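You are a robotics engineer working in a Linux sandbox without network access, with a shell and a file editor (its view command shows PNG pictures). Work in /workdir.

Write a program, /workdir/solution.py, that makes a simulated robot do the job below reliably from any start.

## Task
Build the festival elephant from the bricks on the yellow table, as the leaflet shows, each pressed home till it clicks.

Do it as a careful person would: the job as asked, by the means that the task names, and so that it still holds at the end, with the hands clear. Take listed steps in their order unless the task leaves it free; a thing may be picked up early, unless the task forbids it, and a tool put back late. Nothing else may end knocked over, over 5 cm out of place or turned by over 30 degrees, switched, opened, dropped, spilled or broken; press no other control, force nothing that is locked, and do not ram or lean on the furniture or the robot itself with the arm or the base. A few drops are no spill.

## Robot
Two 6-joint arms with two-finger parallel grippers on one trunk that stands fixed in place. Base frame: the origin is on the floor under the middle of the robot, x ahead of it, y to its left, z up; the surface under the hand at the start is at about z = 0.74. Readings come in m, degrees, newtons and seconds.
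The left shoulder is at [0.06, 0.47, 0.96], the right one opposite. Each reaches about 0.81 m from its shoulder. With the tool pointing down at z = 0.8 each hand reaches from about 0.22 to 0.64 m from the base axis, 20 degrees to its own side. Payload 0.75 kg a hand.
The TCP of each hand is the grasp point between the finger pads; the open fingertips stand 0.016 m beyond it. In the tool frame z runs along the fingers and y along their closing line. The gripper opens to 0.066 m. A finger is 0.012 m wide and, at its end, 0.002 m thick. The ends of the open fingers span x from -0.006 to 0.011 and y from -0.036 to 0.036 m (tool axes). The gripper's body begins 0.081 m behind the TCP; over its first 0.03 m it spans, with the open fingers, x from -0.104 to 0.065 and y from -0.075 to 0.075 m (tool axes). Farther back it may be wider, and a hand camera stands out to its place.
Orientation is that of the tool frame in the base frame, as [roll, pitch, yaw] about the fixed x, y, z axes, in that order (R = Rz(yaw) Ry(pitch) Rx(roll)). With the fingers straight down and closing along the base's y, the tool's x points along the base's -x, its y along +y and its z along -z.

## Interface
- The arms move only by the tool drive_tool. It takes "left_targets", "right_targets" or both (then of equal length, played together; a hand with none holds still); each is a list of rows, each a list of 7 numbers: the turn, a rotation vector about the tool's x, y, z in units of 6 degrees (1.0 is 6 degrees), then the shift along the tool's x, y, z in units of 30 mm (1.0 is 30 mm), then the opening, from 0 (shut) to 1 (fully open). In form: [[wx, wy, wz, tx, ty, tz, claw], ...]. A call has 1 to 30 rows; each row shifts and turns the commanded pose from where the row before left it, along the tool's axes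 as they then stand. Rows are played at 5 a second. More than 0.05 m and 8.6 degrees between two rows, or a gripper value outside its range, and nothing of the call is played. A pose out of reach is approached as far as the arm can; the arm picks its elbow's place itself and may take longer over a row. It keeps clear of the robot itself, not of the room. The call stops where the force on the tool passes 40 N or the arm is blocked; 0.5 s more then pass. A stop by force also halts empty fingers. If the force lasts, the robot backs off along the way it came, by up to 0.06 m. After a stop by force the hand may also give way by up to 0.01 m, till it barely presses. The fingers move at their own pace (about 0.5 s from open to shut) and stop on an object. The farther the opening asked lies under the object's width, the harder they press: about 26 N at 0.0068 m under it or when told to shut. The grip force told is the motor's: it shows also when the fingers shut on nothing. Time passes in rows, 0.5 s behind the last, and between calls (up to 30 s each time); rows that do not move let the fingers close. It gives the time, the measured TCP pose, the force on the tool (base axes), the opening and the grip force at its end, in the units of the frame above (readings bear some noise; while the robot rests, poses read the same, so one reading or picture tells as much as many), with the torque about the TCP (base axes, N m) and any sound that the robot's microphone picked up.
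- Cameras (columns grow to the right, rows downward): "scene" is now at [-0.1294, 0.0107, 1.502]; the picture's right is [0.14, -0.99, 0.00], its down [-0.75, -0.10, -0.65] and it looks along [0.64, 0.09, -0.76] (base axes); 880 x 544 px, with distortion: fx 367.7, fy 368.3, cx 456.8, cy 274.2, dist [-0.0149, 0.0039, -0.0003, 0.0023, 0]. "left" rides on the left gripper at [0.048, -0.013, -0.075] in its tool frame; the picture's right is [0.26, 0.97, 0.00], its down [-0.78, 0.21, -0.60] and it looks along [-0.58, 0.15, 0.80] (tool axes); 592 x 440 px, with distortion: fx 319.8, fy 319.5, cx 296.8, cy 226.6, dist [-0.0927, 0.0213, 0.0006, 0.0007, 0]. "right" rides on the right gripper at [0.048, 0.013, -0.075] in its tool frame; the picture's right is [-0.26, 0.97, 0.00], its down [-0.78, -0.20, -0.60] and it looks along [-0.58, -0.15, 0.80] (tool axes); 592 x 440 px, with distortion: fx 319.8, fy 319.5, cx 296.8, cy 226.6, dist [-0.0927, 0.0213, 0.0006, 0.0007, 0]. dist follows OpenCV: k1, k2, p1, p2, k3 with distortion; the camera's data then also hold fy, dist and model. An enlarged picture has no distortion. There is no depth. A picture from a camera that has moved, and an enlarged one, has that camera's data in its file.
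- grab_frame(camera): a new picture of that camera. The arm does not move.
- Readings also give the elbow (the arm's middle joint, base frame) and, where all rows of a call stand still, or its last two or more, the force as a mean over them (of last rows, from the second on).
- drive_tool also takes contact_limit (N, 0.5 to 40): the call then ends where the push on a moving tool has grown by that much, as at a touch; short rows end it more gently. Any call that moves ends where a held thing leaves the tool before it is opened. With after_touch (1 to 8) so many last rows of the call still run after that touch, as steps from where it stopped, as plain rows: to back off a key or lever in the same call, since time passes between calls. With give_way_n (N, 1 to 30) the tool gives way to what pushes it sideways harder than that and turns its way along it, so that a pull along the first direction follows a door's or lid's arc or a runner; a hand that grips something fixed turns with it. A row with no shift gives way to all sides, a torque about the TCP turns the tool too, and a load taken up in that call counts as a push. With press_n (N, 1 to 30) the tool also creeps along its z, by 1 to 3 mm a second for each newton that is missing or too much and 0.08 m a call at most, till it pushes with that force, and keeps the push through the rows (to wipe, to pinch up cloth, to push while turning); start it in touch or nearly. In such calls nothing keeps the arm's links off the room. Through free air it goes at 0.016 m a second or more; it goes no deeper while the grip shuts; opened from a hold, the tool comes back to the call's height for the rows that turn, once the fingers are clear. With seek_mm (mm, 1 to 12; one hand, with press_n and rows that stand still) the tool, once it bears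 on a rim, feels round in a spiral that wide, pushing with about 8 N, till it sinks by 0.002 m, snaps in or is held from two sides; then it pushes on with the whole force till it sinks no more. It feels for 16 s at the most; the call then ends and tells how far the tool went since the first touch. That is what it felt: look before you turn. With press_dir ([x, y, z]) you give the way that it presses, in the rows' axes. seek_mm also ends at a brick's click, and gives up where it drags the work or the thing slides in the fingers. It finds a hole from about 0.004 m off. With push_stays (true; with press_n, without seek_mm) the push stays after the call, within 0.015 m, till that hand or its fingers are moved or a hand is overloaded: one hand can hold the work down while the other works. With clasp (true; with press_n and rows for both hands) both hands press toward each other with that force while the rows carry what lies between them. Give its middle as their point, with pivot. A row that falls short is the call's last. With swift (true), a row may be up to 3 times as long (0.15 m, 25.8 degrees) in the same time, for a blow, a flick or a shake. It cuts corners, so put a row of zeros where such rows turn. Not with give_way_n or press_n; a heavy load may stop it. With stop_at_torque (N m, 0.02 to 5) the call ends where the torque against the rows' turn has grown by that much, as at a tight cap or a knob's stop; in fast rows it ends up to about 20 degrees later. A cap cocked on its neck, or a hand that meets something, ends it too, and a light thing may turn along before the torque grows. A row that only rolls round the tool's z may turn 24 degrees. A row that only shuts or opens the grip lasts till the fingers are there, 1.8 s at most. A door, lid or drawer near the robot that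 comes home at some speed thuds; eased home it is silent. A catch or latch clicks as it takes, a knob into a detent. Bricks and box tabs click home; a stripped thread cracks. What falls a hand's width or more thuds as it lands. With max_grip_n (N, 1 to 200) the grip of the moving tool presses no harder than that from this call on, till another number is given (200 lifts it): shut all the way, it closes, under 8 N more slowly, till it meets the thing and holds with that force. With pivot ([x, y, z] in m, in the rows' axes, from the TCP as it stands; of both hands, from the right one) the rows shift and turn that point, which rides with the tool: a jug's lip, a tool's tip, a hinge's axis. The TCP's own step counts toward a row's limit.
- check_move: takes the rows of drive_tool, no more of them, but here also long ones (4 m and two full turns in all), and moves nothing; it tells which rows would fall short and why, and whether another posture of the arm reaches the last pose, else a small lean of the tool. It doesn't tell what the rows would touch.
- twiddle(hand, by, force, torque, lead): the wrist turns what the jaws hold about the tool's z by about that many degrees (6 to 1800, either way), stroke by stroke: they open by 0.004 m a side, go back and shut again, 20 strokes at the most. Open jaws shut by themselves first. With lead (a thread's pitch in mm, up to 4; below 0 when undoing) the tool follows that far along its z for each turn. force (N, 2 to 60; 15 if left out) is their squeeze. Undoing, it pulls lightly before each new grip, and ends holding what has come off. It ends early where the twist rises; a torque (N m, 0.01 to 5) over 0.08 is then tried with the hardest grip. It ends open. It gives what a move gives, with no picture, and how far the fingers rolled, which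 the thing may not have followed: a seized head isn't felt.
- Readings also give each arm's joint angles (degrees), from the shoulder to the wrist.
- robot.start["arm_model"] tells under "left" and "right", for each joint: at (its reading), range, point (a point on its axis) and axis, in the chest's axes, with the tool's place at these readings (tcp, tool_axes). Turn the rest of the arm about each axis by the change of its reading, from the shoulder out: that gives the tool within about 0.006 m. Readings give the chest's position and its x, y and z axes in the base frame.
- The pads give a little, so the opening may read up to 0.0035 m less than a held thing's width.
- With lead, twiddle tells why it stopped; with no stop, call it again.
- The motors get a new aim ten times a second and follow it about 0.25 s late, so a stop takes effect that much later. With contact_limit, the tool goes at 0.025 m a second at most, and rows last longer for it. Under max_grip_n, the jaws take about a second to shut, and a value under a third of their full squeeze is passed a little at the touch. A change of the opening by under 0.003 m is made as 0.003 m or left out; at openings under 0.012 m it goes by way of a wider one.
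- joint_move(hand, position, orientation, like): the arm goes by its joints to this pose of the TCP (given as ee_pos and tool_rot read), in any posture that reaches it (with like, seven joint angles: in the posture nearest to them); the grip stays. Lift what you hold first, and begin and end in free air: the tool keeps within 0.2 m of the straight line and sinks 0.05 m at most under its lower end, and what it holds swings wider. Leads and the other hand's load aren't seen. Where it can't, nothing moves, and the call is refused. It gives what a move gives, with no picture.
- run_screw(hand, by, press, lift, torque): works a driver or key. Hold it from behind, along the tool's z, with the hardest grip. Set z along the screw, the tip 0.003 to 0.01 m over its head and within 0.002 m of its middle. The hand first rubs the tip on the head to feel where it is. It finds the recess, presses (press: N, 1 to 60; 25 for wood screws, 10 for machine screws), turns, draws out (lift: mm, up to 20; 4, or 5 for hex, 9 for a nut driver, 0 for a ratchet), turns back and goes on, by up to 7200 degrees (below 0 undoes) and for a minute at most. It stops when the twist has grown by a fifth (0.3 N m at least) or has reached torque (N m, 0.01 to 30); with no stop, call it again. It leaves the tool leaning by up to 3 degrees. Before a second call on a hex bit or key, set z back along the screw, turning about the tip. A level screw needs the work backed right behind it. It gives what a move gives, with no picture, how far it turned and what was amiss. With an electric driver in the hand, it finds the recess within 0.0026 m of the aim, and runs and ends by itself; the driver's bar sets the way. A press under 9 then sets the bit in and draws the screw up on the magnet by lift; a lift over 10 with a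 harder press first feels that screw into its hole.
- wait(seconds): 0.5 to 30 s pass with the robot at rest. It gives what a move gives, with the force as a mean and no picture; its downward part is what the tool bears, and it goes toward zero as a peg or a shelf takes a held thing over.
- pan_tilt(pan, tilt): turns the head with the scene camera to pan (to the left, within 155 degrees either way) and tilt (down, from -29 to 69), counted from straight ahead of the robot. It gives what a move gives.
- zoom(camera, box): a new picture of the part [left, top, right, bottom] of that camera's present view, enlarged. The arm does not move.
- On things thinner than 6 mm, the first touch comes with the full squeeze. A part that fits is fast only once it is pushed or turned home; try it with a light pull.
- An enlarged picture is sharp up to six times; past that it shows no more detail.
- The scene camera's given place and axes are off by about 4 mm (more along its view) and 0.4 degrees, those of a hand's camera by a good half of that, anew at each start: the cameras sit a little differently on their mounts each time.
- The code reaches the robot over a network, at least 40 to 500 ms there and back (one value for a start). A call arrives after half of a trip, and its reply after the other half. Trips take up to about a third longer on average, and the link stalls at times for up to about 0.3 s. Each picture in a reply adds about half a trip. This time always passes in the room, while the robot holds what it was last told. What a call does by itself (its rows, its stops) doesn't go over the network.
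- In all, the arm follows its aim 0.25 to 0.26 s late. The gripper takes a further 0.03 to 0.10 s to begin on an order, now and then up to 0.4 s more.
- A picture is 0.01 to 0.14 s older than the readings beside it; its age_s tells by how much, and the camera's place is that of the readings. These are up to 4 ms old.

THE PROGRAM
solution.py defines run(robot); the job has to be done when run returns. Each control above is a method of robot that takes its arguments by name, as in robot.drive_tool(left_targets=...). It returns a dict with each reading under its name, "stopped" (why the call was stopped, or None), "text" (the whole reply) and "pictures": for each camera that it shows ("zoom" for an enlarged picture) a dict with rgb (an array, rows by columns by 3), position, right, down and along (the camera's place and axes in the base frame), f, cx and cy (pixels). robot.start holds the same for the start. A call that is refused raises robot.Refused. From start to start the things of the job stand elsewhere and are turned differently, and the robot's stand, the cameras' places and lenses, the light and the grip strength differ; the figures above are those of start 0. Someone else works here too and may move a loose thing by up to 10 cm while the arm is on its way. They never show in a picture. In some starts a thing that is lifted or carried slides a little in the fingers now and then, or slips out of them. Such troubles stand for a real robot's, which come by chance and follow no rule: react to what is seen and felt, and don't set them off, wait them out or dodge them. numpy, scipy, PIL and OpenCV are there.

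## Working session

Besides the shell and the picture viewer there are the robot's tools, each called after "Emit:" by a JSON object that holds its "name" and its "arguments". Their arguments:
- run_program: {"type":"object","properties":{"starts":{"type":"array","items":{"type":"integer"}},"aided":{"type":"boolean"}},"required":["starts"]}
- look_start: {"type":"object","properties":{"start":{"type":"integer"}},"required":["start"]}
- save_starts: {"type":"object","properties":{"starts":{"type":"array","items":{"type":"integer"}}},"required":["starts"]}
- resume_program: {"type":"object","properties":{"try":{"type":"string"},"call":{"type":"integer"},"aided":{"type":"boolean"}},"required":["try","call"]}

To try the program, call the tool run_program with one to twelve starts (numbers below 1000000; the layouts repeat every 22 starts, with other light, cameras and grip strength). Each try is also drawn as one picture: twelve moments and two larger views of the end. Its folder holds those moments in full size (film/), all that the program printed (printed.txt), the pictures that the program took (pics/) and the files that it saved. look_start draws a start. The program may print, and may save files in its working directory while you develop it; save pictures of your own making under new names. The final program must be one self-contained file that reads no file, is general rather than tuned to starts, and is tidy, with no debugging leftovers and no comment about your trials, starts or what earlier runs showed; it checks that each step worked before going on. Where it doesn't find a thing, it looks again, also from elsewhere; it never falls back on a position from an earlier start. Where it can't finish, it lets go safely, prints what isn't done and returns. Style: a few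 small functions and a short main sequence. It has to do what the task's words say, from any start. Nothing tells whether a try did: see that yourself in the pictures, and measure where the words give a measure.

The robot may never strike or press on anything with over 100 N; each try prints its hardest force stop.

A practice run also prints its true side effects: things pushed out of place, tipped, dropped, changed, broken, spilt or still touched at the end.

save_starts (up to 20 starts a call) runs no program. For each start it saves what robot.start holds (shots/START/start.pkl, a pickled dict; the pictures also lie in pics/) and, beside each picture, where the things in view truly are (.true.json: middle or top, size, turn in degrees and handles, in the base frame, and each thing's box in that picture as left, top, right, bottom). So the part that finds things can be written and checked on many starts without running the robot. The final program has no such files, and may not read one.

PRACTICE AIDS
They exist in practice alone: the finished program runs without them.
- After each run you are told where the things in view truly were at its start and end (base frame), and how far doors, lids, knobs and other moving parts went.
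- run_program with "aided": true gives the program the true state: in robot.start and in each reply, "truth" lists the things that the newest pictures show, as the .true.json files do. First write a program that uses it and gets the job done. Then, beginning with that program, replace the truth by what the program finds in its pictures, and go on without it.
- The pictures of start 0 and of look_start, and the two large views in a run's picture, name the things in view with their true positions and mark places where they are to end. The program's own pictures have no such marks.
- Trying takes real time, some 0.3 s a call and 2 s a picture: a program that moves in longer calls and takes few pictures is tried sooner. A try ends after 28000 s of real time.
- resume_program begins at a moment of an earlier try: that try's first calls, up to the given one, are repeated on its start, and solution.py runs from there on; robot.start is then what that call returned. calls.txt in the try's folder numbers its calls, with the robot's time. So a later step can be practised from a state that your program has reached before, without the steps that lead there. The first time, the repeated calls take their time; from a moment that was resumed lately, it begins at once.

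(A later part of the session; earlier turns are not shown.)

```bash
cd /workdir/dev && cat head.py see.py
```

```text
"""Builds the festival elephant from the loose bricks on the table."""
from collections import Counter, namedtuple
from contextlib import suppress
from itertools import product

import cv2
import numpy as np
from numpy.linalg import inv, norm
from scipy.spatial import ConvexHull
from scipy.spatial.transform import Rotation as Rot

TABLE = 0.74
PITCH, HIGH, PLATE_H, LIP, GAP = 0.016, 0.0192, 0.0064, 0.0068, 0.0002
STUD, R_OUT, R_IN, R_TUBE, WALL = 0.0043, 0.00465, 0.0029, 0.0066, 0.0031


# ---------------------------------------------------------------- poses

def frame(p=(0, 0, 0), R=np.eye(3)):
    T = np.eye(4)
    T[:3, :3], T[:3, 3] = R, p
    return T


def turn(x, y, z):
    return frame(R=Rot.from_rotvec([x, y, z], degrees=True).as_matrix())


def flat(x, y, z, yaw=0.0):
    return frame((x, y, z)) @ turn(0, 0, yaw)


def raised(T, dz):
    return frame((0, 0, dz)) @ T


def carry(T, P):
    return P @ T[:3, :3].T + T[:3, 3]


def twist(T):
    return np.r_[Rot.from_matrix(T[:3, :3]).as_rotvec(), T[:3, 3]]


def untwist(v):
    return frame(v[3:], Rot.from_rotvec(v[:3]).as_matrix())


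def gap(A, B):
    """The turn and the shift from A to B, along the base's axes."""
    return np.r_[Rot.from_matrix(B[:3, :3] @ A[:3, :3].T).as_rotvec(), (B - A)[:3, 3]]


def apart(A, B):
    v = twist(inv(A) @ B)
    return norm(v[3:]), np.degrees(norm(v[:3]))


def bearing(v):
    return np.degrees(np.arctan2(v[1], v[0]))


def wrap(angle):
    return (angle + 180) % 360 - 180


def hull(points):
    return np.unique(ConvexHull(points).equations.round(6), axis=0)


def box(xs, ys, zs):
    return np.array([(x, y, z) for x in xs for y in ys for z in zs])


def hidden(eye, P, solids, margin=0.0):
    """Which of the points lie behind one of the convex solids."""
    out = np.zeros(P.shape[:-1], bool)
    for H in solids:
        start = H[:, :3] @ eye + H[:, 3] - margin
        rate = (P - eye) @ H[:, :3].T
        t = -start / np.where(abs(rate) < 1e-12, 1e-12, rate)
        out |= np.where(rate < 0, t, 0).max(-1) < np.minimum(np.where(rate >= 0, t, 1).min(-1), 1)
    return out


# ---------------------------------------------------------------- bricks and leaflet

def circle(c, r, n):
    a = (np.arange(n) + 0.5) * 2 * np.pi / n
    d = np.c_[np.cos(a), np.sin(a), 0 * a]
    return np.c_[c + r * d, -d[:, 1], d[:, 0], 0 * a]


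def segment(a, b):
    n = max(2, int(norm(b - a) / 0.0016))
    t = np.linspace(0, 1, n + 2)[1:-1, None]
    return np.c_[a + t * (b - a), np.tile((b - a) / norm(b - a), (n, 1))]


def polygon(P):
    return np.vstack(list(map(segment, P, np.roll(P, 1, 0))))


class Part:
    """A brick: its studs, its corners and points with tangents along its edges. The origin is under its middle."""

    def __init__(self, name, nx, ny, form='box', high=HIGH):
        self.name, self.colour, self.form, self.top = name, name.split()[0], form, high + STUD
        self.upright, self.rest = self, np.eye(4)
        a, b = self.half = np.array([nx, ny]) * PITCH / 2 - GAP
        self.period = 360 if form == 'slope' else 90 if nx == ny else 180
        self.studs = np.array([[(i - (nx - 1) / 2) * PITCH, (j - (ny - 1) / 2) * PITCH, high + STUD]
                               for i in range(1 if form == 'slope' else nx) for j in range(ny)])
        if form == 'round':
            self.lines = np.vstack([circle((0, 0, z), a, 56) for z in (0, high)])
            self.corners, hollow = self.lines[::4, :3], [circle((0, 0, 0), a - 0.0023, 48)]
        else:
            side = [(-a, 0), (a, 0)] + ([(a, LIP), (0, high)] if form == 'slope' else [(a, high)]) + [(-a, high)]
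            u, v = (np.array([[x, y, z] for x, z in side]) for y in (-b, b))
            self.lines, self.corners = np.vstack([polygon(u), polygon(v), *map(segment, u, v)]), np.vstack([u, v])
            hollow = [circle(((i - nx / 2) * PITCH, 0, 0), R_TUBE, 24) for i in range(1, nx)]
            hollow.append(polygon(box((WALL - a, a - WALL), (WALL - b, b - WALL), (0,))[[0, 1, 3, 2]]))
        self.rings = np.vstack([circle(s, r, 12) for s in self.studs for r in (R_IN, R_OUT)] + hollow * (high == HIGH))
        points = np.vstack([self.corners] + [s + box((-0.004, 0.004), (-0.004, 0.004), (0,)) for s in self.studs])
        self.envelope = points[ConvexHull(points).vertices]
        self.model = Model([(self, np.eye(4))])

    def tumbles(self):
        """The ways in which the brick may come to lie when it falls."""
        rests = [turn(0, -90, 0), turn(180, 0, 0)] + [turn(90, 0, 0)] * (self.period > 90)
        if self.form == 'slope':
            rests[1] = turn(0, 0, 180) @ turn(0, 139, 0)
            rests.append(turn(-90, 0, 0))
        return [Tumbled(self, R) for R in rests]


class Tumbled:
    """A brick that lies on another face. The origin is again under its middle; rest is its own frame in that one."""

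    def __init__(self, part, R):
        P = carry(R, part.envelope)
        self.upright, self.rest = part, frame((*-(P.min(0) + P.max(0))[:2] / 2, -P[:, 2].min())) @ R
        self.name, self.colour, self.form, self.period = 'tumbled ' + part.name, part.colour, 'tumbled', 360
        self.half, self.top = np.ptp(P, axis=0)[:2] / 2, np.ptp(P[:, 2])
        self.envelope, self.model = carry(self.rest, part.envelope), Model([(part, self.rest)])


class Model:
    """Parts that are joined, as the cameras see them."""

    def __init__(self, placed):
        self.placed, self.main = placed, placed[0][0]
        edges = [np.c_[carry(T, E[:, :3]), E[:, 3:] @ T[:3, :3].T] for p, T in placed for E in (p.lines, p.rings)]
        self.ring = np.concatenate([np.full(len(E), i % 2 == 1) for i, E in enumerate(edges)])
        self.owner = np.concatenate([np.full(len(E), i // 2) for i, E in enumerate(edges)])
        self.points, self.tangents = np.hsplit(np.vstack(edges), 2)
        self.solids = [hull(carry(T, p.corners)) for p, T in placed]
        self.studs = np.vstack([carry(T, p.studs) for p, T in placed])
        self.upright = placed[0][1][2, 2] > 0.99

    def seen(self, eye):
        """Which points are hidden neither by a body nor by a stud."""
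        ok = ~hidden(eye, self.points, self.solids, -0.0002)
        P, eye, studs = (carry(inv(self.placed[0][1]), X) for X in (self.points, eye, self.studs))
        for z in np.unique(studs[:, 2].round(5)):
            S = studs[abs(studs[:, 2] - z) < 1e-4, :2]
            for level in (z - 0.0003, z - STUD / 2):
                i = np.flatnonzero(ok & ((P[:, 2] < level) != (eye[2] < level)))
                Q = P[i, :2] + (eye - P[i])[:, :2] * ((level - P[i, 2]) / (eye[2] - P[i, 2]))[:, None]
                ok[i] = (((Q[:, None] - S) ** 2).sum(-1) > (R_OUT + 0.0003) ** 2).all(1)
        return ok

    def bulk(self, T):
        return [carry(T @ S, p.envelope) for p, S in self.placed]


def slot(column, level, yaw=0):
    return flat((column - 4.5) * PITCH, 0, PLATE_H + level * HIGH, yaw)


PLATE = Part('green plate', 10, 6, high=PLATE_H)
LEG, SLOPE = Part('grey 2x2', 2, 2), Part('grey slope', 2, 2, 'slope')
Step = namedtuple('Step', 'part slot away')  # away: the free side along the plate, where a neighbour abuts
LEAFLET = [Step(LEG, slot(1.5, 0), 0),
           Step(LEG, slot(5.5, 0), 0),
           Step(Part('grey 2x6', 6, 2), slot(3.5, 1), 0),
           Step(SLOPE, slot(8.5, 0), 0),
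           Step(Part('grey 1x2', 1, 2), slot(8, 1), 0),
           Step(Part('red 2x4', 4, 2), slot(2.5, 2), 0),
           Step(Part('grey 2x4', 4, 2), slot(6.5, 2), 1),
           Step(Part('pink 2x4', 4, 2), slot(5.5, 3, 90), 0),
           Step(SLOPE, slot(7.5, 3), 1),
           Step(Part('blue 2x2', 2, 2), slot(2.5, 3), 0),
           Step(Part('orange round', 2, 2, 'round'), slot(2.5, 4), 0)]
STAGES = [Model([(PLATE, np.eye(4))] + [s[:2] for s in LEAFLET[:n]]) for n in range(len(LEAFLET) + 1)]


# ---------------------------------------------------------------- fitting models to pictures

TINTS = {'table': (0.08, -0.45), 'grey': (0.0, 0.0), 'pink': (0.45, 0.2), 'red': (1.15, -0.05),
         'orange': (0.65, -0.9), 'blue': (-0.55, 0.6), 'green': (-0.8, -0.5)}
TINT = {name: i for i, name in enumerate(TINTS)}
# How far a fit may stray from its guess: three turns (radians) and three shifts (m).
ON_TABLE = np.array([0.01, 0.01, 1, 0.1, 0.1, 0.003])
LOOSE = np.array([0.07, 0.07, 1, 0.1, 0.1, 0.01])
NEAR = np.array([0.05, 0.05, 0.05, 0.004, 0.004, 0.004])
FIRM = np.array([0.002, 0.002, 1, 0.1, 0.1, 0.0005])  # a tumbled brick may show just one plain face
Fit = namedtuple('Fit', 'quality pose')


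def best(fits):
    return max(fits, key=lambda fit: fit.quality)


def camera(pic):
    return frame(pic['position'], Rot.from_matrix(np.c_[pic['right'], pic['down'], pic['along']]).as_matrix())


def chroma(log):
    return log[..., [0, 2]] - log[..., 1:2]


def tints(log):
    return ((chroma(log)[..., None, :] - np.array(list(TINTS.values()), np.float32)) ** 2).sum(-1).argmin(-1)


class View:
    """A picture with its camera, white-balanced on the table. Blockers are solids that hide parts of it."""

    def __init__(self, pic, blockers=(), correction=np.eye(4)):
        self.rgb, self.blockers = pic['rgb'], list(blockers)
        self.f, self.c = np.array([pic['f'], pic.get('fy', pic['f'])]), np.array([pic['cx'], pic['cy']])
        self.dist = np.array(pic.get('dist', np.zeros(5)), float)
        self.eye, self.inverse = (correction @ camera(pic))[:3, 3], inv(correction @ camera(pic))
        self.log = cv2.GaussianBlur(np.log(self.rgb.astype(np.float32) + 25), (0, 0), 0.8)
        few = self.log[::8, ::8]
        table = few[tints(few) == TINT['table']]
        if len(table) > 200:
            self.log[..., [0, 2]] -= np.median(chroma(table), 0) - TINTS['table']

    def project(self, P):
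        Q = carry(self.inverse, P)
        z = np.maximum(Q[..., 2], 1e-3)
        x, y = np.clip(Q[..., 0] / z, -2, 2), np.clip(Q[..., 1] / z, -2, 2)
        k1, k2, p1, p2, _ = self.dist
        r = x * x + y * y
        k = 1 + k1 * r + k2 * r * r
        return np.stack([x * k + 2 * p1 * x * y + p2 * (r + 2 * x * x),
                         y * k + p1 * (r + 2 * y * y) + 2 * p2 * x * y], -1) * self.f + self.c

    def inside(self, uv, margin=3):
        return ((uv > margin) & (uv < np.array(self.rgb.shape[1::-1]) - 1 - margin)).all(-1)

    def shows(self, P, margin=3):
        return self.inside(self.project(P), margin) & ~hidden(self.eye, P, self.blockers)

    def sample(self, uv):
        uv = uv.astype(np.float32)
        return cv2.remap(self.log, uv[..., 0], uv[..., 1], cv2.INTER_LINEAR, borderMode=cv2.BORDER_REPLICATE)


def visible(view, model, T):
    return np.flatnonzero(model.seen(carry(inv(T), view.eye)) & view.shows(carry(T, model.points)))


def outline(view, model, T, i):
    P = carry(T, model.points[i])
    uv = view.project(P)
    t = view.project(P + model.tangents[i] @ T[:3, :3].T * 1e-4) - uv
    t /= norm(t, axis=1, keepdims=True) + 1e-12
    return P, uv, t, np.c_[-t[:, 1], t[:, 0]]


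def support(view, uv, t, n):
    """From -1 to 1: whether the picture has an edge along t at these points."""
    across, along = (((view.sample(uv + d) - view.sample(uv - d)) ** 2).sum(-1) for d in (n, t))
    return (across - along) / (across + along + 0.004)


def quality(view, model, T, only=None):
    """From 0 to 1: how well the picture bears out the visible edges and stud rims (of one part only, if given)."""
    i = visible(view, model, T)
    i = i if only is None else i[model.owner[i] == only]
    if len(i) < 12:
        return 0.0
    _, uv, t, n = outline(view, model, T, i)
    s = support(view, uv[None], t, n)[0]
    return np.mean([s[k].sum() / (k.sum() + 5) for k in (model.ring[i], ~model.ring[i])])


def solve(view, T, P, n, off, weight, prior, sigma):
    """One robust Gauss-Newton step: the model's points P are to move by off pixels along n."""
    uv = view.project(carry(T, P))
    J = np.stack([((view.project(carry(T @ untwist(d), P)) - uv) * n).sum(1) / 1e-5 for d in np.eye(6) * 1e-5], 1)
    pull = -twist(inv(prior) @ T) / sigma ** 2
    w = weight
    for _ in range(4):
        step = np.linalg.solve(J.T * w @ J + np.diag(sigma ** -2.0), J.T * w @ off + pull)
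        r = abs(off - J @ step)
        w = weight / (1 + (r / max(0.35, 1.5 * np.median(r))) ** 2) ** 2
    return T @ untwist(step)


def refine(view, model, T, prior, sigma, reaches=(0.002, 0.0015, 0.001, 0.0007, 0.0007)):
    """Pull the model's edges onto the picture's."""
    ticks = np.linspace(-1, 1, 17)
    for k, reach in enumerate(reaches):
        if k % 2 == 0:
            i = visible(view, model, T)
        if len(i) < 12:
            break
        P, uv, _, n = outline(view, model, T, i)
        span = np.maximum(np.where(model.ring[i], 0.0007, reach) * view.f[0] / norm(P - view.eye, axis=1), 1.2)
        at = uv[:, None] + (ticks * span[:, None])[..., None] * n[:, None]
        g = norm(view.sample(at + 0.7 * n[:, None]) - view.sample(at - 0.7 * n[:, None]), axis=-1)
        peak = (g[:, 1:-1] >= g[:, :-2]) & (g[:, 1:-1] > g[:, 2:])
        j = (np.minimum(g[:, 1:-1], 0.3) * peak * (1 - 0.5 * ticks[1:-1] ** 2)).argmax(1) + 1
        r = np.arange(len(i))
        a, b, c = g[r, j - 1], g[r, j], g[r, j + 1]
        off = (ticks[j] + np.clip(0.5 * (a - c) / (a - 2 * b + c - 1e-9), -1, 1) / 8) * span
        T = solve(view, T, model.points[i], n, off, 0.5 * peak[r, j - 1] * b * b / (b * b + 0.06 ** 2), prior, sigma)
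    return Fit(quality(view, model, T), T)


def plane_grid(half, res):
    ticks = np.arange(-round(half / res), round(half / res) + 1) * res
    return np.stack(np.meshgrid(ticks, ticks, [0.0]), -1)[:, :, 0]


def stud_map(view, G, colour, res):
    """How much each point of the grid G looks like the top of a stud of this colour; zero off the peaks."""
    uv = view.project(G)
    log = view.sample(uv)
    grey = cv2.GaussianBlur(log.mean(2), (0, 0), 0.6)
    gx, gy = cv2.Sobel(grey, cv2.CV_32F, 1, 0) / 8, cv2.Sobel(grey, cv2.CV_32F, 0, 1) / 8
    scale = (view.inside(uv) / (np.hypot(gx, gy) + 0.015)).astype(np.float32)
    K = plane_grid(0.006, res)
    r = norm(K, axis=-1) + 1e-9
    inner, outer = (np.exp(-((r - x) / 0.0005) ** 2) for x in (R_IN, R_OUT))
    w = (0.65 * inner / inner.sum() - 0.35 * outer / outer.sum()) / r
    S = cv2.filter2D(gx * scale, -1, w * K[..., 0]) + cv2.filter2D(gy * scale, -1, w * K[..., 1])
    S = np.maximum(S, -0.7 * S)
    S *= (S == cv2.dilate(S, np.ones((15, 15)))) & (S > 0.42)
    allowed = [TINT[colour], TINT['grey']] + [TINT['table']] * (colour == 'grey')
    S[S > 0] *= np.isin(tints(cv2.blur(log, (15, 15))[S > 0]), allowed)
    return S


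def stud_matches(S, shown, part, span, yaws, res):
    """Shifts and turns that lay the part's studs on peaks of S and none beside them, the best first."""
    wide = (0.0015 + 0.015 * norm(part.half)) / res
    D = cv2.GaussianBlur(S, (0, 0), wide)[::2, ::2] * 2 * np.pi * wide ** 2
    studs = part.studs[:, :2]
    beside = np.vstack([studs + d for d in PITCH * np.array([(1, 0), (-1, 0), (0, 1), (0, -1)])])
    beside = np.unique(beside[norm(beside[:, None] - studs, axis=2).min(1) > 0.001].round(4), axis=0)
    n, c, found = int(span / res / 2), len(D) // 2, []
    for yaw in yaws:
        total = 0
        for image, points in (((D - 0.15) * shown, studs), (-D, beside)):
            for dx, dy in np.rint(points @ turn(0, 0, yaw)[:2, :2].T / res / 2).astype(int):
                total = total + image[c + dy - n:c + dy + n + 1, c + dx - n:c + dx + n + 1]
        peaks = (total == cv2.dilate(total, np.ones((9, 9)))) & (total > max(0.3, 0.6 * total.max()))
        found += [(total[a, b], (b - n) * 2 * res, (a - n) * 2 * res, yaw) for a, b in np.argwhere(peaks)]
    used = []
    for _, x, y, yaw in sorted(found, reverse=True):
        if not any(np.hypot(x - a, y - b) < 0.007 and abs(wrap(yaw - c)) < 30 for a, b, c in used):
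            used.append((x, y, yaw))
            yield x, y, yaw


def search(view, model, guess, span, yaws, sigma, tries=4, res=0.0005):
    """The best fit near the guess: match the studs over shifts and turns, then refine on the edges."""
    if not model.upright:
        return best(track(view, model, guess @ turn(0, 0, yaw), min(span, 0.02), sigma, 1, 0.001) for yaw in yaws[::2])
    part = model.main
    G = carry(guess @ flat(0, 0, part.studs[0, 2]), plane_grid(span + norm(part.half) + PITCH, res))
    S = stud_map(view, G, part.colour, res)
    peaks, fits = view.project(G[S > 0]), [Fit(0.0, guess)]
    for _, (x, y, yaw) in zip(range(tries), stud_matches(S, view.shows(G[::2, ::2], 10), part, span, yaws, res)):
        T, prior = guess @ flat(x, y, 0, yaw), guess @ turn(0, 0, yaw)
        for gate in (0.004, 0.003, 0.002):
            uv = view.project(carry(T, part.studs))
            d = norm(uv[:, None] - peaks, axis=2)
            k = np.flatnonzero(d.min(1) < gate * view.f[0] / norm(T[:3, 3] - view.eye))
            if len(k):
                T = solve(view, T, np.repeat(part.studs[k], 2, 0), np.tile(np.eye(2), (len(k), 1)),
                          (peaks[d.argmin(1)] - uv)[k].ravel(), np.ones(2 * len(k)), prior, sigma)
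        fits.append(refine(view, model, T, prior, sigma))
    return best(fits)


def track(view, model, guess, reach, sigma, tries=2, res=0.0006):
    """The best fit near a close guess: shift all its visible edges over the picture, then refine."""
    i = visible(view, model, guess)
    fits = [Fit(quality(view, model, guess), guess), refine(view, model, guess, guess, sigma)]
    if len(i) > 12:
        P, _, t, n = outline(view, model, guess, i[::len(i) // 300 + 1])
        shifts = plane_grid(reach, res)
        score = support(view, view.project(P + shifts.reshape(-1, 1, 3) @ guess[:3, :3].T), t, n).mean(1)
        score = cv2.GaussianBlur(score.reshape(shifts.shape[:2]), (0, 0), 1)
        peaks = score == cv2.dilate(score, np.ones((5, 5)))
        for shift in shifts[peaks][np.argsort(-score[peaks])][:tries]:
            fits.append(refine(view, model, guess @ frame(shift), guess, sigma))
    return best(fits)


def locate(view, model, guess, reach):
    """The best fit within reach of the guess, where a near one counts for more. While it is poor, slants are tried."""
    if not model.upright:
        return track(view, model, search(view, model, guess, reach, range(-12, 13, 2), FIRM).pose, 0.003, FIRM)
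    fits = []
    for slant in ((0, 0), (1.5, 0), (-1.5, 0), (0, 1.5), (0, -1.5), (6, 0), (-6, 0), (0, 6), (0, -6)):
        fits.append(track(view, model, guess @ turn(*slant, 0), 0.008, LOOSE))
        if norm(slant) != 1.5:
            fits.append(search(view, model, guess @ turn(*slant, 0), reach, range(-12, 13, 2), LOOSE, 4))
        top = max(fits, key=lambda fit: fit.quality - 0.06 * (norm((fit.pose - guess)[:2, 3]) > 0.009))
        if top.quality > 0.74:
            break
    return track(view, model, top.pose, 0.003, LOOSE)
```

```bash
cd /workdir/dev && cat survey.py arms.py dbg2.py
```

```text
# ---------------------------------------------------------------- surveying the table

CELL, CORNER = 0.002, np.array([0.17, -0.70])
GRID = np.stack(np.meshgrid(np.arange(0.17, 0.90, CELL), np.arange(-0.70, 0.70, CELL), [TABLE]), -1)[:, :, 0]
PLATFORM = hull(box((-0.3, 0.187), (-0.8, 0.8), (0.775, 0.832)))
SLANTS = [(0, 0)] + [(a * x, a * y) for a in (18, 40) for x, y in ((1, 0), (-1, 0), (0, 1), (0, -1))]
RANDOM = np.random.default_rng(0)
Brick = namedtuple('Brick', 'part pose')


def cell(P):
    """The rows and columns of the table's cells under these points."""
    return tuple(np.clip(np.rint((P[..., :2] - CORNER) / CELL).astype(int), 0, np.array(GRID.shape[1::-1]) - 1).T[::-1])


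def disk(diameter):
    return cv2.getStructuringElement(cv2.MORPH_ELLIPSE, (int(diameter / CELL) | 1,) * 2)


def opened(mask, diameter):
    return cv2.morphologyEx(mask.astype(np.uint8), cv2.MORPH_OPEN, disk(diameter)) > 0


def grown(mask, by):
    return cv2.dilate(mask.astype(np.uint8), disk(2 * by)) > 0


def blobs(mask, least):
    """The mask's connected regions of at least this area, the largest first."""
    n, labels, stats, _ = cv2.connectedComponentsWithStats(mask.astype(np.uint8))
    area = stats[1:, 4] * CELL ** 2
    return [labels == i + 1 for i in np.argsort(-area) if area[i] >= least]


def footprint(bodies, eye=None):
    """The cells of the table under these convex bodies, or behind them as seen from the eye."""
    mask = np.zeros(GRID.shape[:2], np.uint8)
    for P in bodies:
        if eye is not None:
            P = eye + (P - eye) * (eye[2] - TABLE) / np.maximum(eye[2] - P[:, 2:], 0.01)
        cv2.fillConvexPoly(mask, cv2.convexHull(np.rint((P[:, :2] - CORNER) / CELL).astype(np.int32)), 1)
    return mask > 0


def mosaic(tiles, res=0.0006):
    """Enlarged pictures from one place, joined to one picture that looks straight down."""
    eye = np.array(tiles[0]['position'])
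    far, left = GRID[-1, -1, :2]
    pic = dict(position=eye, right=[0, -1, 0], down=[-1, 0, 0], along=[0, 0, -1], f=(eye[2] - TABLE) / res,
               cx=(left - eye[1]) / res, cy=(far - eye[0]) / res)
    size = int((left - CORNER[1]) / res), int((far - CORNER[0]) / res)

    def matrix(p):
        return np.array([[p['f'], 0, p['cx']], [0, p['f'], p['cy']], [0, 0, 1]]) @ [p['right'], p['down'], p['along']]

    rgb = np.zeros(size[::-1] + (3,), np.uint8)
    for tile in tiles:
        H = matrix(pic) @ inv(matrix(tile))
        core = np.pad(np.ones(np.array(tile['rgb'].shape[:2]) - 6, np.uint8), 3)
        cv2.copyTo(cv2.warpPerspective(tile['rgb'], H, size, flags=cv2.INTER_CUBIC),
                   cv2.warpPerspective(core, H, size, flags=cv2.INTER_NEAREST), rgb)
    return View(dict(pic, rgb=rgb), [PLATFORM])


def overview(robot):
    whole = View(robot.grab_frame(camera='scene')['pictures']['scene'])
    size = np.array(whole.rgb.shape[1::-1])
    uv = whole.project(GRID[::len(GRID) - 1, ::GRID.shape[1] - 1].reshape(-1, 3))
    low, high = np.maximum(uv.min(0), 0), np.minimum(uv.max(0), size)
    count = np.array([4, 2])
    tile = size * min(1, ((high - low) / count / size).max() * 1.06)
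    xs, ys = (np.linspace(low[i], high[i] - tile[i], count[i]) for i in (0, 1))
    return mosaic([robot.zoom(camera='scene', box=[int(v) for v in (x, y, x + tile[0], y + tile[1])])['pictures']['zoom']
                   for y in ys for x in xs])


def level(T):
    return flat(*T[:2, 3], TABLE, bearing(T[:, 0]))


def prism(cells, high, lean=0.0):
    P = cv2.convexHull(cells[:, :2].astype(np.float32))[:, 0]
    return hull(np.vstack([np.c_[P + (z * lean, 0), np.full(len(P), TABLE + z)] for z in (0, high)]))


class Survey:
    """What one view shows on the table: the plate with its bricks, the loose bricks and what else stands there.

    A hand's view is searched only for what the survey from the head has missed."""

    def __init__(self, view, built, doubt=0, head=None):
        self.view, self.built, self.stage, self.doubt, self.head = view, built, STAGES[built], doubt, head
        log = cv2.GaussianBlur(view.sample(view.project(GRID)), (3, 3), 0.6)
        steep = norm(GRID - view.eye, axis=-1) < 2 * (view.eye[2] - TABLE)
        self.tint, self.shown = tints(log), view.shows(GRID) & (GRID[..., 0] < 0.86) & steep
        hue = chroma(np.log(np.maximum(np.exp(log) - 23, 1)))
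        yellow = self.shown & (self.tint == TINT['table'])
        hue -= np.median(hue[yellow], 0) if yellow.any() else 0
        self.bare = opened(self.shown & (abs(hue - (0, -0.1)) < (0.15, 0.2)).all(-1), 0.006)
        self.tint[yellow] = TINT['grey']
        self.plate = head.plate if head else self.find_plate()
        work = [] if self.plate is None else self.stage.bulk(self.plate)
        rest = ~self.bare & ~grown(footprint(work, view.eye), 0.003)
        self.large = rest & grown(opened(rest | (GRID[..., 0] > 0.86), 0.08), 0.014)
        things = self.shown & ~self.bare & ~self.large & (self.tint != TINT['green'])
        known = work[1:] + [P for b in (head.bricks if head else ()) for P in b.part.model.bulk(b.pose)]
        self.bricks, self.unknown = [], []
        self.find_bricks(things & ~grown(footprint(known, view.eye), 0.003), fallen=False)
        if self.unknown and self.missing():
            self.find_bricks(np.any(self.unknown, 0), fallen=True)

    def find_plate(self):
        fits = [Fit(0.45, None)]
        for blob in blobs(grown(opened(self.tint == TINT['green'], 0.006), 0.02), 0.006)[:3]:
            (x, y), _, angle = cv2.minAreaRect(GRID[blob][:, :2].astype(np.float32))
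            yaws = [a + b for a in range(-16, 17, 2) for b in range(0, 360 if self.built else 180, 90)]
            fits.append(search(self.view, self.stage, flat(x, y, TABLE, angle), 0.035, yaws, ON_TABLE, 6))
            if fits[-1].quality > 0.7:
                break
        self.plate_quality = best(fits).quality  #DBG
        return None if best(fits).pose is None else level(best(fits).pose)

    def guesses(self, blob, fallen):
        """Rounds of parts, each with a pose behind the blob. A brick that has fallen by the plate may lean on it."""
        P = (GRID[blob].min(0) + GRID[blob].max(0)) / 2
        ray, floor = (self.view.eye - P) / (self.view.eye[2] - TABLE), (PLATE_H + STUD) * self.over_plate(P)
        share = np.bincount(self.tint[blob], minlength=len(TINTS)) / blob.sum()
        parts = [form for part in self.missing() for form in [part] + part.tumbles()] if fallen else self.needed()
        parts = [p for p in parts if share[TINT[p.colour]] > 0.15 and 0.3 * 4 * p.half.prod() < blob.sum() * CELL ** 2]
        for slant in SLANTS if fallen and self.over_plate(P, 0.04) else SLANTS[:1]:
            yield [(p, frame(P + ray * (floor + p.top / 2)) @ turn(*slant, 0) @ flat(0, 0, -p.top / 2)) for p in parts]

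    def explain(self, blob, fallen):
        """The brick that accounts best for the blob, with the cells that it covers. After setbacks it has to fit better."""
        span, options = np.clip(np.ptp(GRID[blob], axis=0).max() / 2 - 0.005, 0.02, 0.1), []
        for guesses in self.guesses(blob, fallen):
            for part, guess in guesses:
                raised_up = self.over_plate(guess[:3, 3], 0.025 * fallen)
                sigma = LOOSE if raised_up or self.head else ON_TABLE
                fit = search(self.view, part.model, guess, span, range(0, part.period, 5), sigma, 2)
                cover = footprint(part.model.bulk(fit.pose), self.view.eye) & self.shown
                filled, shared = (cover & ~self.bare).sum() / (cover.sum() + 1), (cover & blob).sum()
                least = 0.62 if fallen or raised_up else min(0.45 + 0.04 * self.doubt, 0.62)
                if fit.quality > least and filled > 0.65 and shared > 0.4 * cover.sum():
                    brick = Brick(part, fit.pose if raised_up else level(fit.pose))
                    options.append((fit.quality + filled + shared / blob.sum(), brick, cover))
                    DEBUG.append((part.name, part.rest[:3, 2].round().astype(int).tolist(), round(fit.quality, 2), round(filled, 2), round(options[-1][0], 2), fit.pose[:3, 3].round(3)))  #DBG
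            if any(option[0] > 2.65 for option in options):
                break
        return max(options, key=lambda option: option[0])[1:] if options else (None, blob)

    def find_bricks(self, things, fallen):
        self.unknown = []
        while found := blobs(things := opened(things, 0.01), 0.0003):
            brick, cover = self.explain(found[0], fallen)
            self.bricks += [brick] if brick else []
            self.unknown += [] if brick else [cover]
            things &= ~grown(cover, 0.002)

    def add(self, bricks):
        """Take in the bricks that a hand has seen."""
        for brick in bricks:
            if all(norm((brick.pose - b.pose)[:2, 3]) > 0.025 for b in self.bricks):
                self.bricks.append(brick)
                self.unknown = [u for u in self.unknown if not (u & footprint(brick.part.model.bulk(brick.pose))).any()]

    def over_plate(self, P, margin=0.0):
        return self.plate is not None and (abs(carry(inv(self.plate), P)[:2]) < PLATE.half + margin).all()

    def needed(self):
        return self.head.missing() if self.head else Counter(step.part for step in LEAFLET[self.built:])

    def missing(self):
        """The parts still to be built in that are not seen on the table."""
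        return self.needed() - Counter(b.part.upright for b in self.bricks)

    def whim(self):
        """A random cost, so that after setbacks other ways are tried."""
        return RANDOM.uniform(0, 0.4 * self.doubt)

    def summit(self, margin):
        return max(P[:, 2].max() for P in self.stage.bulk(self.plate) + [np.array([[0, 0, TABLE + HIGH + STUD]])]) + margin

    def obstacles(self, *but):
        """Convex solids for all that a hand has to keep clear of, but these bricks or the plate. The leaflet leans back."""
        bodies = [P for b in self.bricks if not any(b is x for x in but) for P in b.part.model.bulk(b.pose)]
        bodies += self.stage.bulk(self.plate)[any(x is self.plate for x in but):]
        standing = blobs(self.large & self.shown & (GRID[..., 0] > 0.5), 0.001)
        return Solids([PLATFORM] + [hull(P) for P in bodies] + [prism(GRID[b], 0.035) for b in self.unknown]
                      + [prism(GRID[b], 0.3, 0.18) for b in standing])

    def spacing(self, but=None, avoid=False):
        """For each cell, how far it is from anything but bare table."""
        free = self.bare.copy()
        if but is not None:
            free |= grown(footprint(but.part.model.bulk(but.pose), self.view.eye), 0.004) & self.shown
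        free &= ~footprint([P for b in self.bricks if b is not but for P in b.part.model.bulk(b.pose)]) & ~np.array(avoid)
        return cv2.distanceTransform(np.pad(free, 1).astype(np.uint8), cv2.DIST_L2, 5)[1:-1, 1:-1] * CELL


def find_stray(view, stage, plate, parts):
    """One of these parts that lies loose on the plate or on its bricks; None if none is seen."""
    found, solids = [(0.6, None)], Solids(stage.solids)
    for part, z in product(parts, np.unique(stage.studs[:, 2].round(4))):
        fit = search(view, part.model, plate @ flat(0, 0, z - 0.002), 0.085, range(0, part.period, 5), LOOSE)
        core = carry(inv(plate) @ fit.pose, part.studs * (1, 1, 0.4))
        log('   stray', part.name, z, round(fit.quality, 2), solids.distance(core).min().round(3)) if fit.quality > 0.5 else 0  #DBG
        if solids.distance(core).min() > 0.002:
            found.append((fit.quality, Brick(part, fit.pose)))
    return max(found, key=lambda f: f[0])[1]


class Solids:
    def __init__(self, hulls):
        self.planes, self.first = np.vstack(hulls), np.cumsum([0] + [len(H) for H in hulls[:-1]])

    def distance(self, P):
        return np.maximum.reduceat(P @ self.planes[:, :3].T + self.planes[:, 3], self.first, axis=1).min(1)
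DEBUG=[]  #DBG


# ---------------------------------------------------------------- arms

DOWN = frame(R=np.diag([-1.0, 1.0, -1.0]))
OPEN = 0.066
JOINTS, SIX = [0, 1, 3, 4, 5, 6], np.arange(6)
# Degrees by which each joint comes to rest above its command, after turning down and after turning up.
LAG = np.array([[0.12, 1.9, 0.9, 0.2, 0.1, 0.2], [-0.12, 0.25, 0.0, -0.2, -0.1, -0.2]])
NOISE = np.array([0.012, 0.012, 0.015, 0.003, 0.003, 0.002])  # of a sighting against the survey
STIFFNESS = np.array([1.05, 4.6, 4.0, 0.7, 1.7, 0.7])  # N m per degree


class Setback(Exception):
    """A step has not worked; the table has to be looked over again."""


class Chain:
    """The kinematics of one arm, in degrees and in the base frame. Its bias: six joint offsets (radians) and a shift."""

    def __init__(self, start, hand):
        m = start['arm_model'][hand]
        chest = frame(start['chest position'], np.array(start['chest axes']).T)
        self.at, self.range = np.array(m['at'])[JOINTS], np.array(m['range'])[JOINTS]
        self.points = carry(chest, np.array(m['point'])[JOINTS])
        self.axes = np.array(m['axis'])[JOINTS] @ chest[:3, :3].T
        self.axes /= norm(self.axes, axis=1, keepdims=True)
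        self.tool = chest @ frame(m['tcp'], Rot.from_matrix(np.array(m['tool_axes']).T).as_matrix())
        self.wrist, self.bias = carry(inv(self.tool), self.points[4]), np.zeros(9)

    @property
    def shoulder(self):
        return self.points[1] + self.bias[6:]

    def links(self, q):
        T, angles = [frame(self.bias[6:])], np.radians(q - self.at) + self.bias[:6]
        for p, R in zip(self.points, Rot.from_rotvec(self.axes * angles[:, None]).as_matrix()):
            T.append(T[-1] @ frame(p - R @ p, R))
        return np.array(T[1:])

    def forward(self, q):
        return self.links(q)[-1] @ self.tool

    def jacobian(self, q):
        """The tool's turn and shift for a radian of each joint."""
        L = self.links(q)
        axes = np.einsum('nij,nj->ni', L[:, :3, :3], self.axes)
        points = np.einsum('nij,nj->ni', L[:, :3, :3], self.points) + L[:, :3, 3]
        return np.c_[axes, np.cross(axes, (L[-1] @ self.tool)[:3, 3] - points)].T

    def stretch(self, T):
        return norm(carry(T, self.wrist) - self.shoulder)

    def within(self, T, stretch):
        out = carry(T, self.wrist) - self.shoulder
        return frame(out * min(0, stretch / norm(out) - 1)) @ T

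    def joints(self, T, q=None):
        """The joint angles for the pose, or for one as near to it as the arm's length allows."""
        T = self.within(T, 0.595)
        if q is None:
            out = carry(T, self.wrist) - self.shoulder
            q = np.array([-bearing(out), 25, 60, 0, 70, wrap(bearing(T[:, 1]) - 90 - bearing(out))])
        for _ in range(30):
            step = np.degrees(np.linalg.lstsq(self.jacobian(q), gap(self.forward(q), T), rcond=1e-3)[0])
            q = q + step * min(1, 20 / (abs(step).max() + 1e-9))
            if abs(step).max() < 1e-3:
                break
        return np.r_[q[:5], wrap(q[5])]

    def reaches(self, T, stretch=0.572, bend=15):
        """Whether the pose is reached with at most this stretch of the arm and at least this bend of the wrist."""
        if not 0.2 < self.stretch(T) < stretch:
            return False
        q = self.joints(T)
        return (abs(q - self.range.mean(1)) < np.ptp(self.range, axis=1) / 2 - (5, 1.5, 5, 100, 5, 15)).all() and q[4] > bend


def finger_solids(tool, width):
    return [hull(carry(tool, np.vstack([box((-0.008, 0.008), (width / 2 - 0.001, width / 2 + 0.004), (0.018,)),
                                        box((-0.024, 0.024), (width / 2 - 0.001, width / 2 + 0.036), (-0.062,))]) * (1, s, 1)))
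            for s in (-1, 1)]


def hand_points(width):
    """Points on the fingers and points on the rest of the hand, in the tool's frame."""
    fingers = [box(np.array([-1, 0, 1]) * (0.006 + 0.018 * t), np.array([-1, 1]) * (width / 2 + 0.002 + 0.021 * t),
                   (0.018 - 0.068 * t,)) for t in np.linspace(0, 1.3, 12)]
    body = [box((-0.025, 0.025), np.linspace(-0.076, 0.076, 7), (-0.077, -0.1)),
            box((0.04, 0.062), (-0.025, 0, 0.025), (-0.065, -0.085)),
            box((-0.108, -0.085, -0.06), (-0.022, 0, 0.022), (-0.087, -0.11)),
            box((-0.035, 0.035), (-0.03, 0, 0.03), (-0.13, -0.16, -0.2))]
    return np.vstack(fingers), np.vstack(body)


def clearance(tool, width, solids):
    """How far the hand stays from the solids, less an allowance for its wobble. Its body has to keep off the table."""
    fingers, body = hand_points(width)
    P = np.vstack([fingers, body])
    if carry(tool, body)[:, 2].min() < TABLE + 0.01:
        return -0.01
    return (solids.distance(carry(tool, P)) - 0.06 * norm(P, axis=1)).min()


class Arm:
    """One arm. The robot reads and is commanded by the chain of its motors; the true chain is learned from pictures."""

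    def __init__(self, robot, hand):
        self.robot, self.hand, self.motors, self.chain = robot, hand, Chain(robot.start, hand), Chain(robot.start, hand)
        self.opening, self.lag, self.clicks, self.surprised = OPEN, LAG.copy(), 0, False
        usual = self.motors.joints(flat(0.42, self.motors.shoulder[1] / 2, 0.8) @ DOWN)
        self.equations = [np.c_[np.diag(1 / np.radians([3, 2, 2, 6, 3, 3])), np.zeros((6, 4))],
                          np.c_[self.motors.jacobian(usual)[3:], np.eye(3), np.zeros(3)] / 0.008]
        self.read(robot.start)
        self.aim, self.mount = self.q, inv(self.pose) @ camera(robot.start['pictures'][hand])

    def read(self, reply):
        h = self.hand
        told = frame(reply[h + '_ee_pos'], Rot.from_euler('xyz', reply[h + '_tool_rot'], degrees=True).as_matrix())
        self.q = self.motors.joints(told, np.array(reply[h + '_joint angles'])[JOINTS])
        self.width, self.force = reply[h + '_width'], np.array(reply[h + '_force'])
        self.clicks += 'click' in str(reply.get('heard'))
        if reply['stopped']:
            self.aim = self.q
            raise Setback(f"the {h} hand was stopped: {reply['stopped']}")

    @property
    def pose(self):
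        return self.chain.forward(self.q)

    def calibrate(self, seen, known):
        """Learn from where a thing is seen and where it is known to be; returns the seen pose, corrected.

        The thing may have been moved, so a wide gap is only believed when it shows again after a new survey."""
        self.surprised = norm((seen - known)[:3, 3]) > 0.013 and not self.surprised
        if self.surprised:
            raise Setback('a thing seems to have moved')
        J, relative = self.chain.jacobian(self.q), inv(self.pose) @ seen
        A = np.c_[np.r_[J[:3], J[3:] + np.cross(J[:3].T, (seen - self.pose)[:3, 3]).T], np.eye(6)[:, 3:]]
        self.equations.append(np.c_[A, gap(seen, known) + A @ self.chain.bias] / NOISE[:, None])
        E = np.vstack(self.equations)
        weight = np.ones(len(E))
        for _ in range(6):
            self.chain.bias = np.linalg.solve(E[:, :9].T * weight @ E[:, :9], E[:, :9].T * weight @ E[:, 9])
            weight[9:] = 1 / (1 + (E[9:, :9] @ self.chain.bias - E[9:, 9]) ** 2 / 4)
        log('  bias', np.degrees(self.chain.bias[:6]).round(1), (self.chain.bias[6:] * 1000).round(1)) if len(self.equations) % 6 == 3 else 0  #DBG
        return self.pose @ relative

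    def drive(self, rows, **how):
        rows = [[float(v) for v in row] + [float(self.opening / OPEN)] for row in rows]
        self.read(self.robot.drive_tool(**{self.hand + '_targets': rows}, **how))

    def command(self, q):
        q = np.clip(q, *(self.motors.range + (0.5, -0.5)).T)
        T = self.motors.forward(q)
        reply = self.robot.joint_move(hand=self.hand, position=T[:3, 3].tolist(), like=np.insert(q, 2, 0).tolist(),
                                      orientation=Rot.from_matrix(T[:3, :3]).as_euler('xyz', degrees=True).tolist())
        self.aim = q
        self.read(reply)

    def step(self, goal, gain=0.0):
        """A short move to these joint angles. Each joint is led by its lag, which is learned with this gain."""
        moves, way = abs(goal - self.q) > 0.04, (goal > self.q).astype(int)
        self.command(np.where(moves, goal - self.lag[way, SIX], self.aim))
        self.lag[way, SIX] += gain * moves * np.clip(self.q - goal, -0.7, 0.7)

    def move(self, T):
        self.step(self.chain.joints(T, self.q))

    def approach(self, T, back, gain):
        """Come to the pose from one that is shifted by back, with every joint turning, which repeats most closely."""
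        goal = self.chain.joints(T, self.q)
        off = self.chain.joints(frame(back) @ T, goal) - goal
        off = np.where(abs(off) > 0.02, np.sign(off), -1) * np.maximum(abs(off), (0.35, 0.4, 0.4, 0.5, 0.4, 0.5))
        self.command(goal + off - self.lag[(off > 0).astype(int), SIX])
        self.step(goal, gain)

    def path(self, a, b):
        """Joint angles from a to b, bent so that the tool's height changes evenly."""
        A, B = self.chain.forward(a), self.chain.forward(b)
        n = int(max(apart(A, B)[0] / 0.025, abs(b - a).max() / 6, apart(A, B)[1] / 6, (A - B)[2, 3] / 0.013)) + 1
        for t in np.arange(1, n + 1) / n:
            q = a + t * (b - a)
            T = self.chain.forward(q)
            yield self.chain.joints(raised(T, A[2, 3] + t * (B - A)[2, 3] - T[2, 3]), q)

    def glide(self, *poses):
        """A long move through these poses."""
        rows, q, aim = [], self.q, self.aim
        for T in poses:
            for goal in self.path(q, self.chain.joints(T)):
                ahead = np.where(abs(goal - q) > 0.04, goal - LAG[(goal > q).astype(int), SIX], aim)
                shift, angle = apart(self.motors.forward(aim), self.motors.forward(ahead))
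                n = int(max(shift / 0.046, angle / 8)) + 1
                steps = [self.motors.forward(aim + (ahead - aim) * i / n) for i in range(n + 1)]
                rows += [twist(inv(A) @ B) / np.repeat([np.radians(6), 0.03], 3) for A, B in zip(steps, steps[1:])]
                q, aim = goal, ahead
        for i in range(0, len(rows), 30):
            self.drive(rows[i:i + 30])
        self.aim = aim

    def cross(self, T, height):
        """Rise to this height of the tool, go over to the pose and come down on it."""
        self.glide(*[raised(P, max(0, height - P[2, 3])) for P in (self.pose, T)], T)

    def push(self):
        """Press straight down, harder and harder, till a click is heard or the force is high. Yields after each rise."""
        clicks, lead = self.clicks, -self.chain.jacobian(self.q)[5] / STIFFNESS
        rest = np.where([0, 1, 1, 0, 0, 0], self.q - LAG[1], self.aim)
        for force in range(7, 56, 6):
            self.command(rest + lead * force)
            log('press', force, self.force)  #DBG
            if self.clicks > clicks or self.force[2] > 33:
                break
            yield force
        self.command(self.q - LAG.mean(0))

    def grip(self, opening):
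        self.opening = min(opening, OPEN)
        self.drive([np.zeros(6)] * 2)

    def park(self):
        q = self.chain.joints(flat(0.30, self.chain.shoulder[1], 1.05) @ DOWN)
        if abs(q - self.q).max() > 5:
            if self.pose[2, 3] < 0.92:
                self.glide(raised(self.pose, 0.94 - self.pose[2, 3]))
            self.command(q)

    def look(self):
        pic = self.robot.grab_frame(camera=self.hand)['pictures'][self.hand]
        told = camera(pic) @ inv(self.mount)
        self.q = self.motors.joints(told, self.q)
        return View(pic, finger_solids(self.pose, self.width), self.pose @ inv(told))
import pickle, time
np.set_printoptions(precision=3, suppress=True, linewidth=200)
T0=time.time(); CALLS=[0]
EXTRA=False
def log(*a):
    with open('log.txt','a') as f: print('[%d %ds]'%(CALLS[0],time.time()-T0),*a,file=f)
def tw(T):
    v=twist(T); return '(%s | %s)'%(' '.join('%.1f'%x for x in v[3:]*1000),' '.join('%.1f'%x for x in np.degrees(v[:3])))
class Spy:
    def __init__(self,r): self._r=r; self.start=r.start; self.Refused=r.Refused
    def __getattr__(self,n):
        f=getattr(self._r,n)
        def g(**k):
            CALLS[0]+=1; r=f(**k)
            if r.get('heard'): log('HEARD',r['heard'])
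            return r
        return g
def gapT(A,B): return untwist(gap(A,B))
DUMPS=[0]
def dump(kind,view,guess,what):
    DUMPS[0]+=1
    if DUMPS[0]<12: pickle.dump((dict(view.__dict__),guess,what),open('dump_%d_%s.pkl'%(CALLS[0],kind),'wb'))
```

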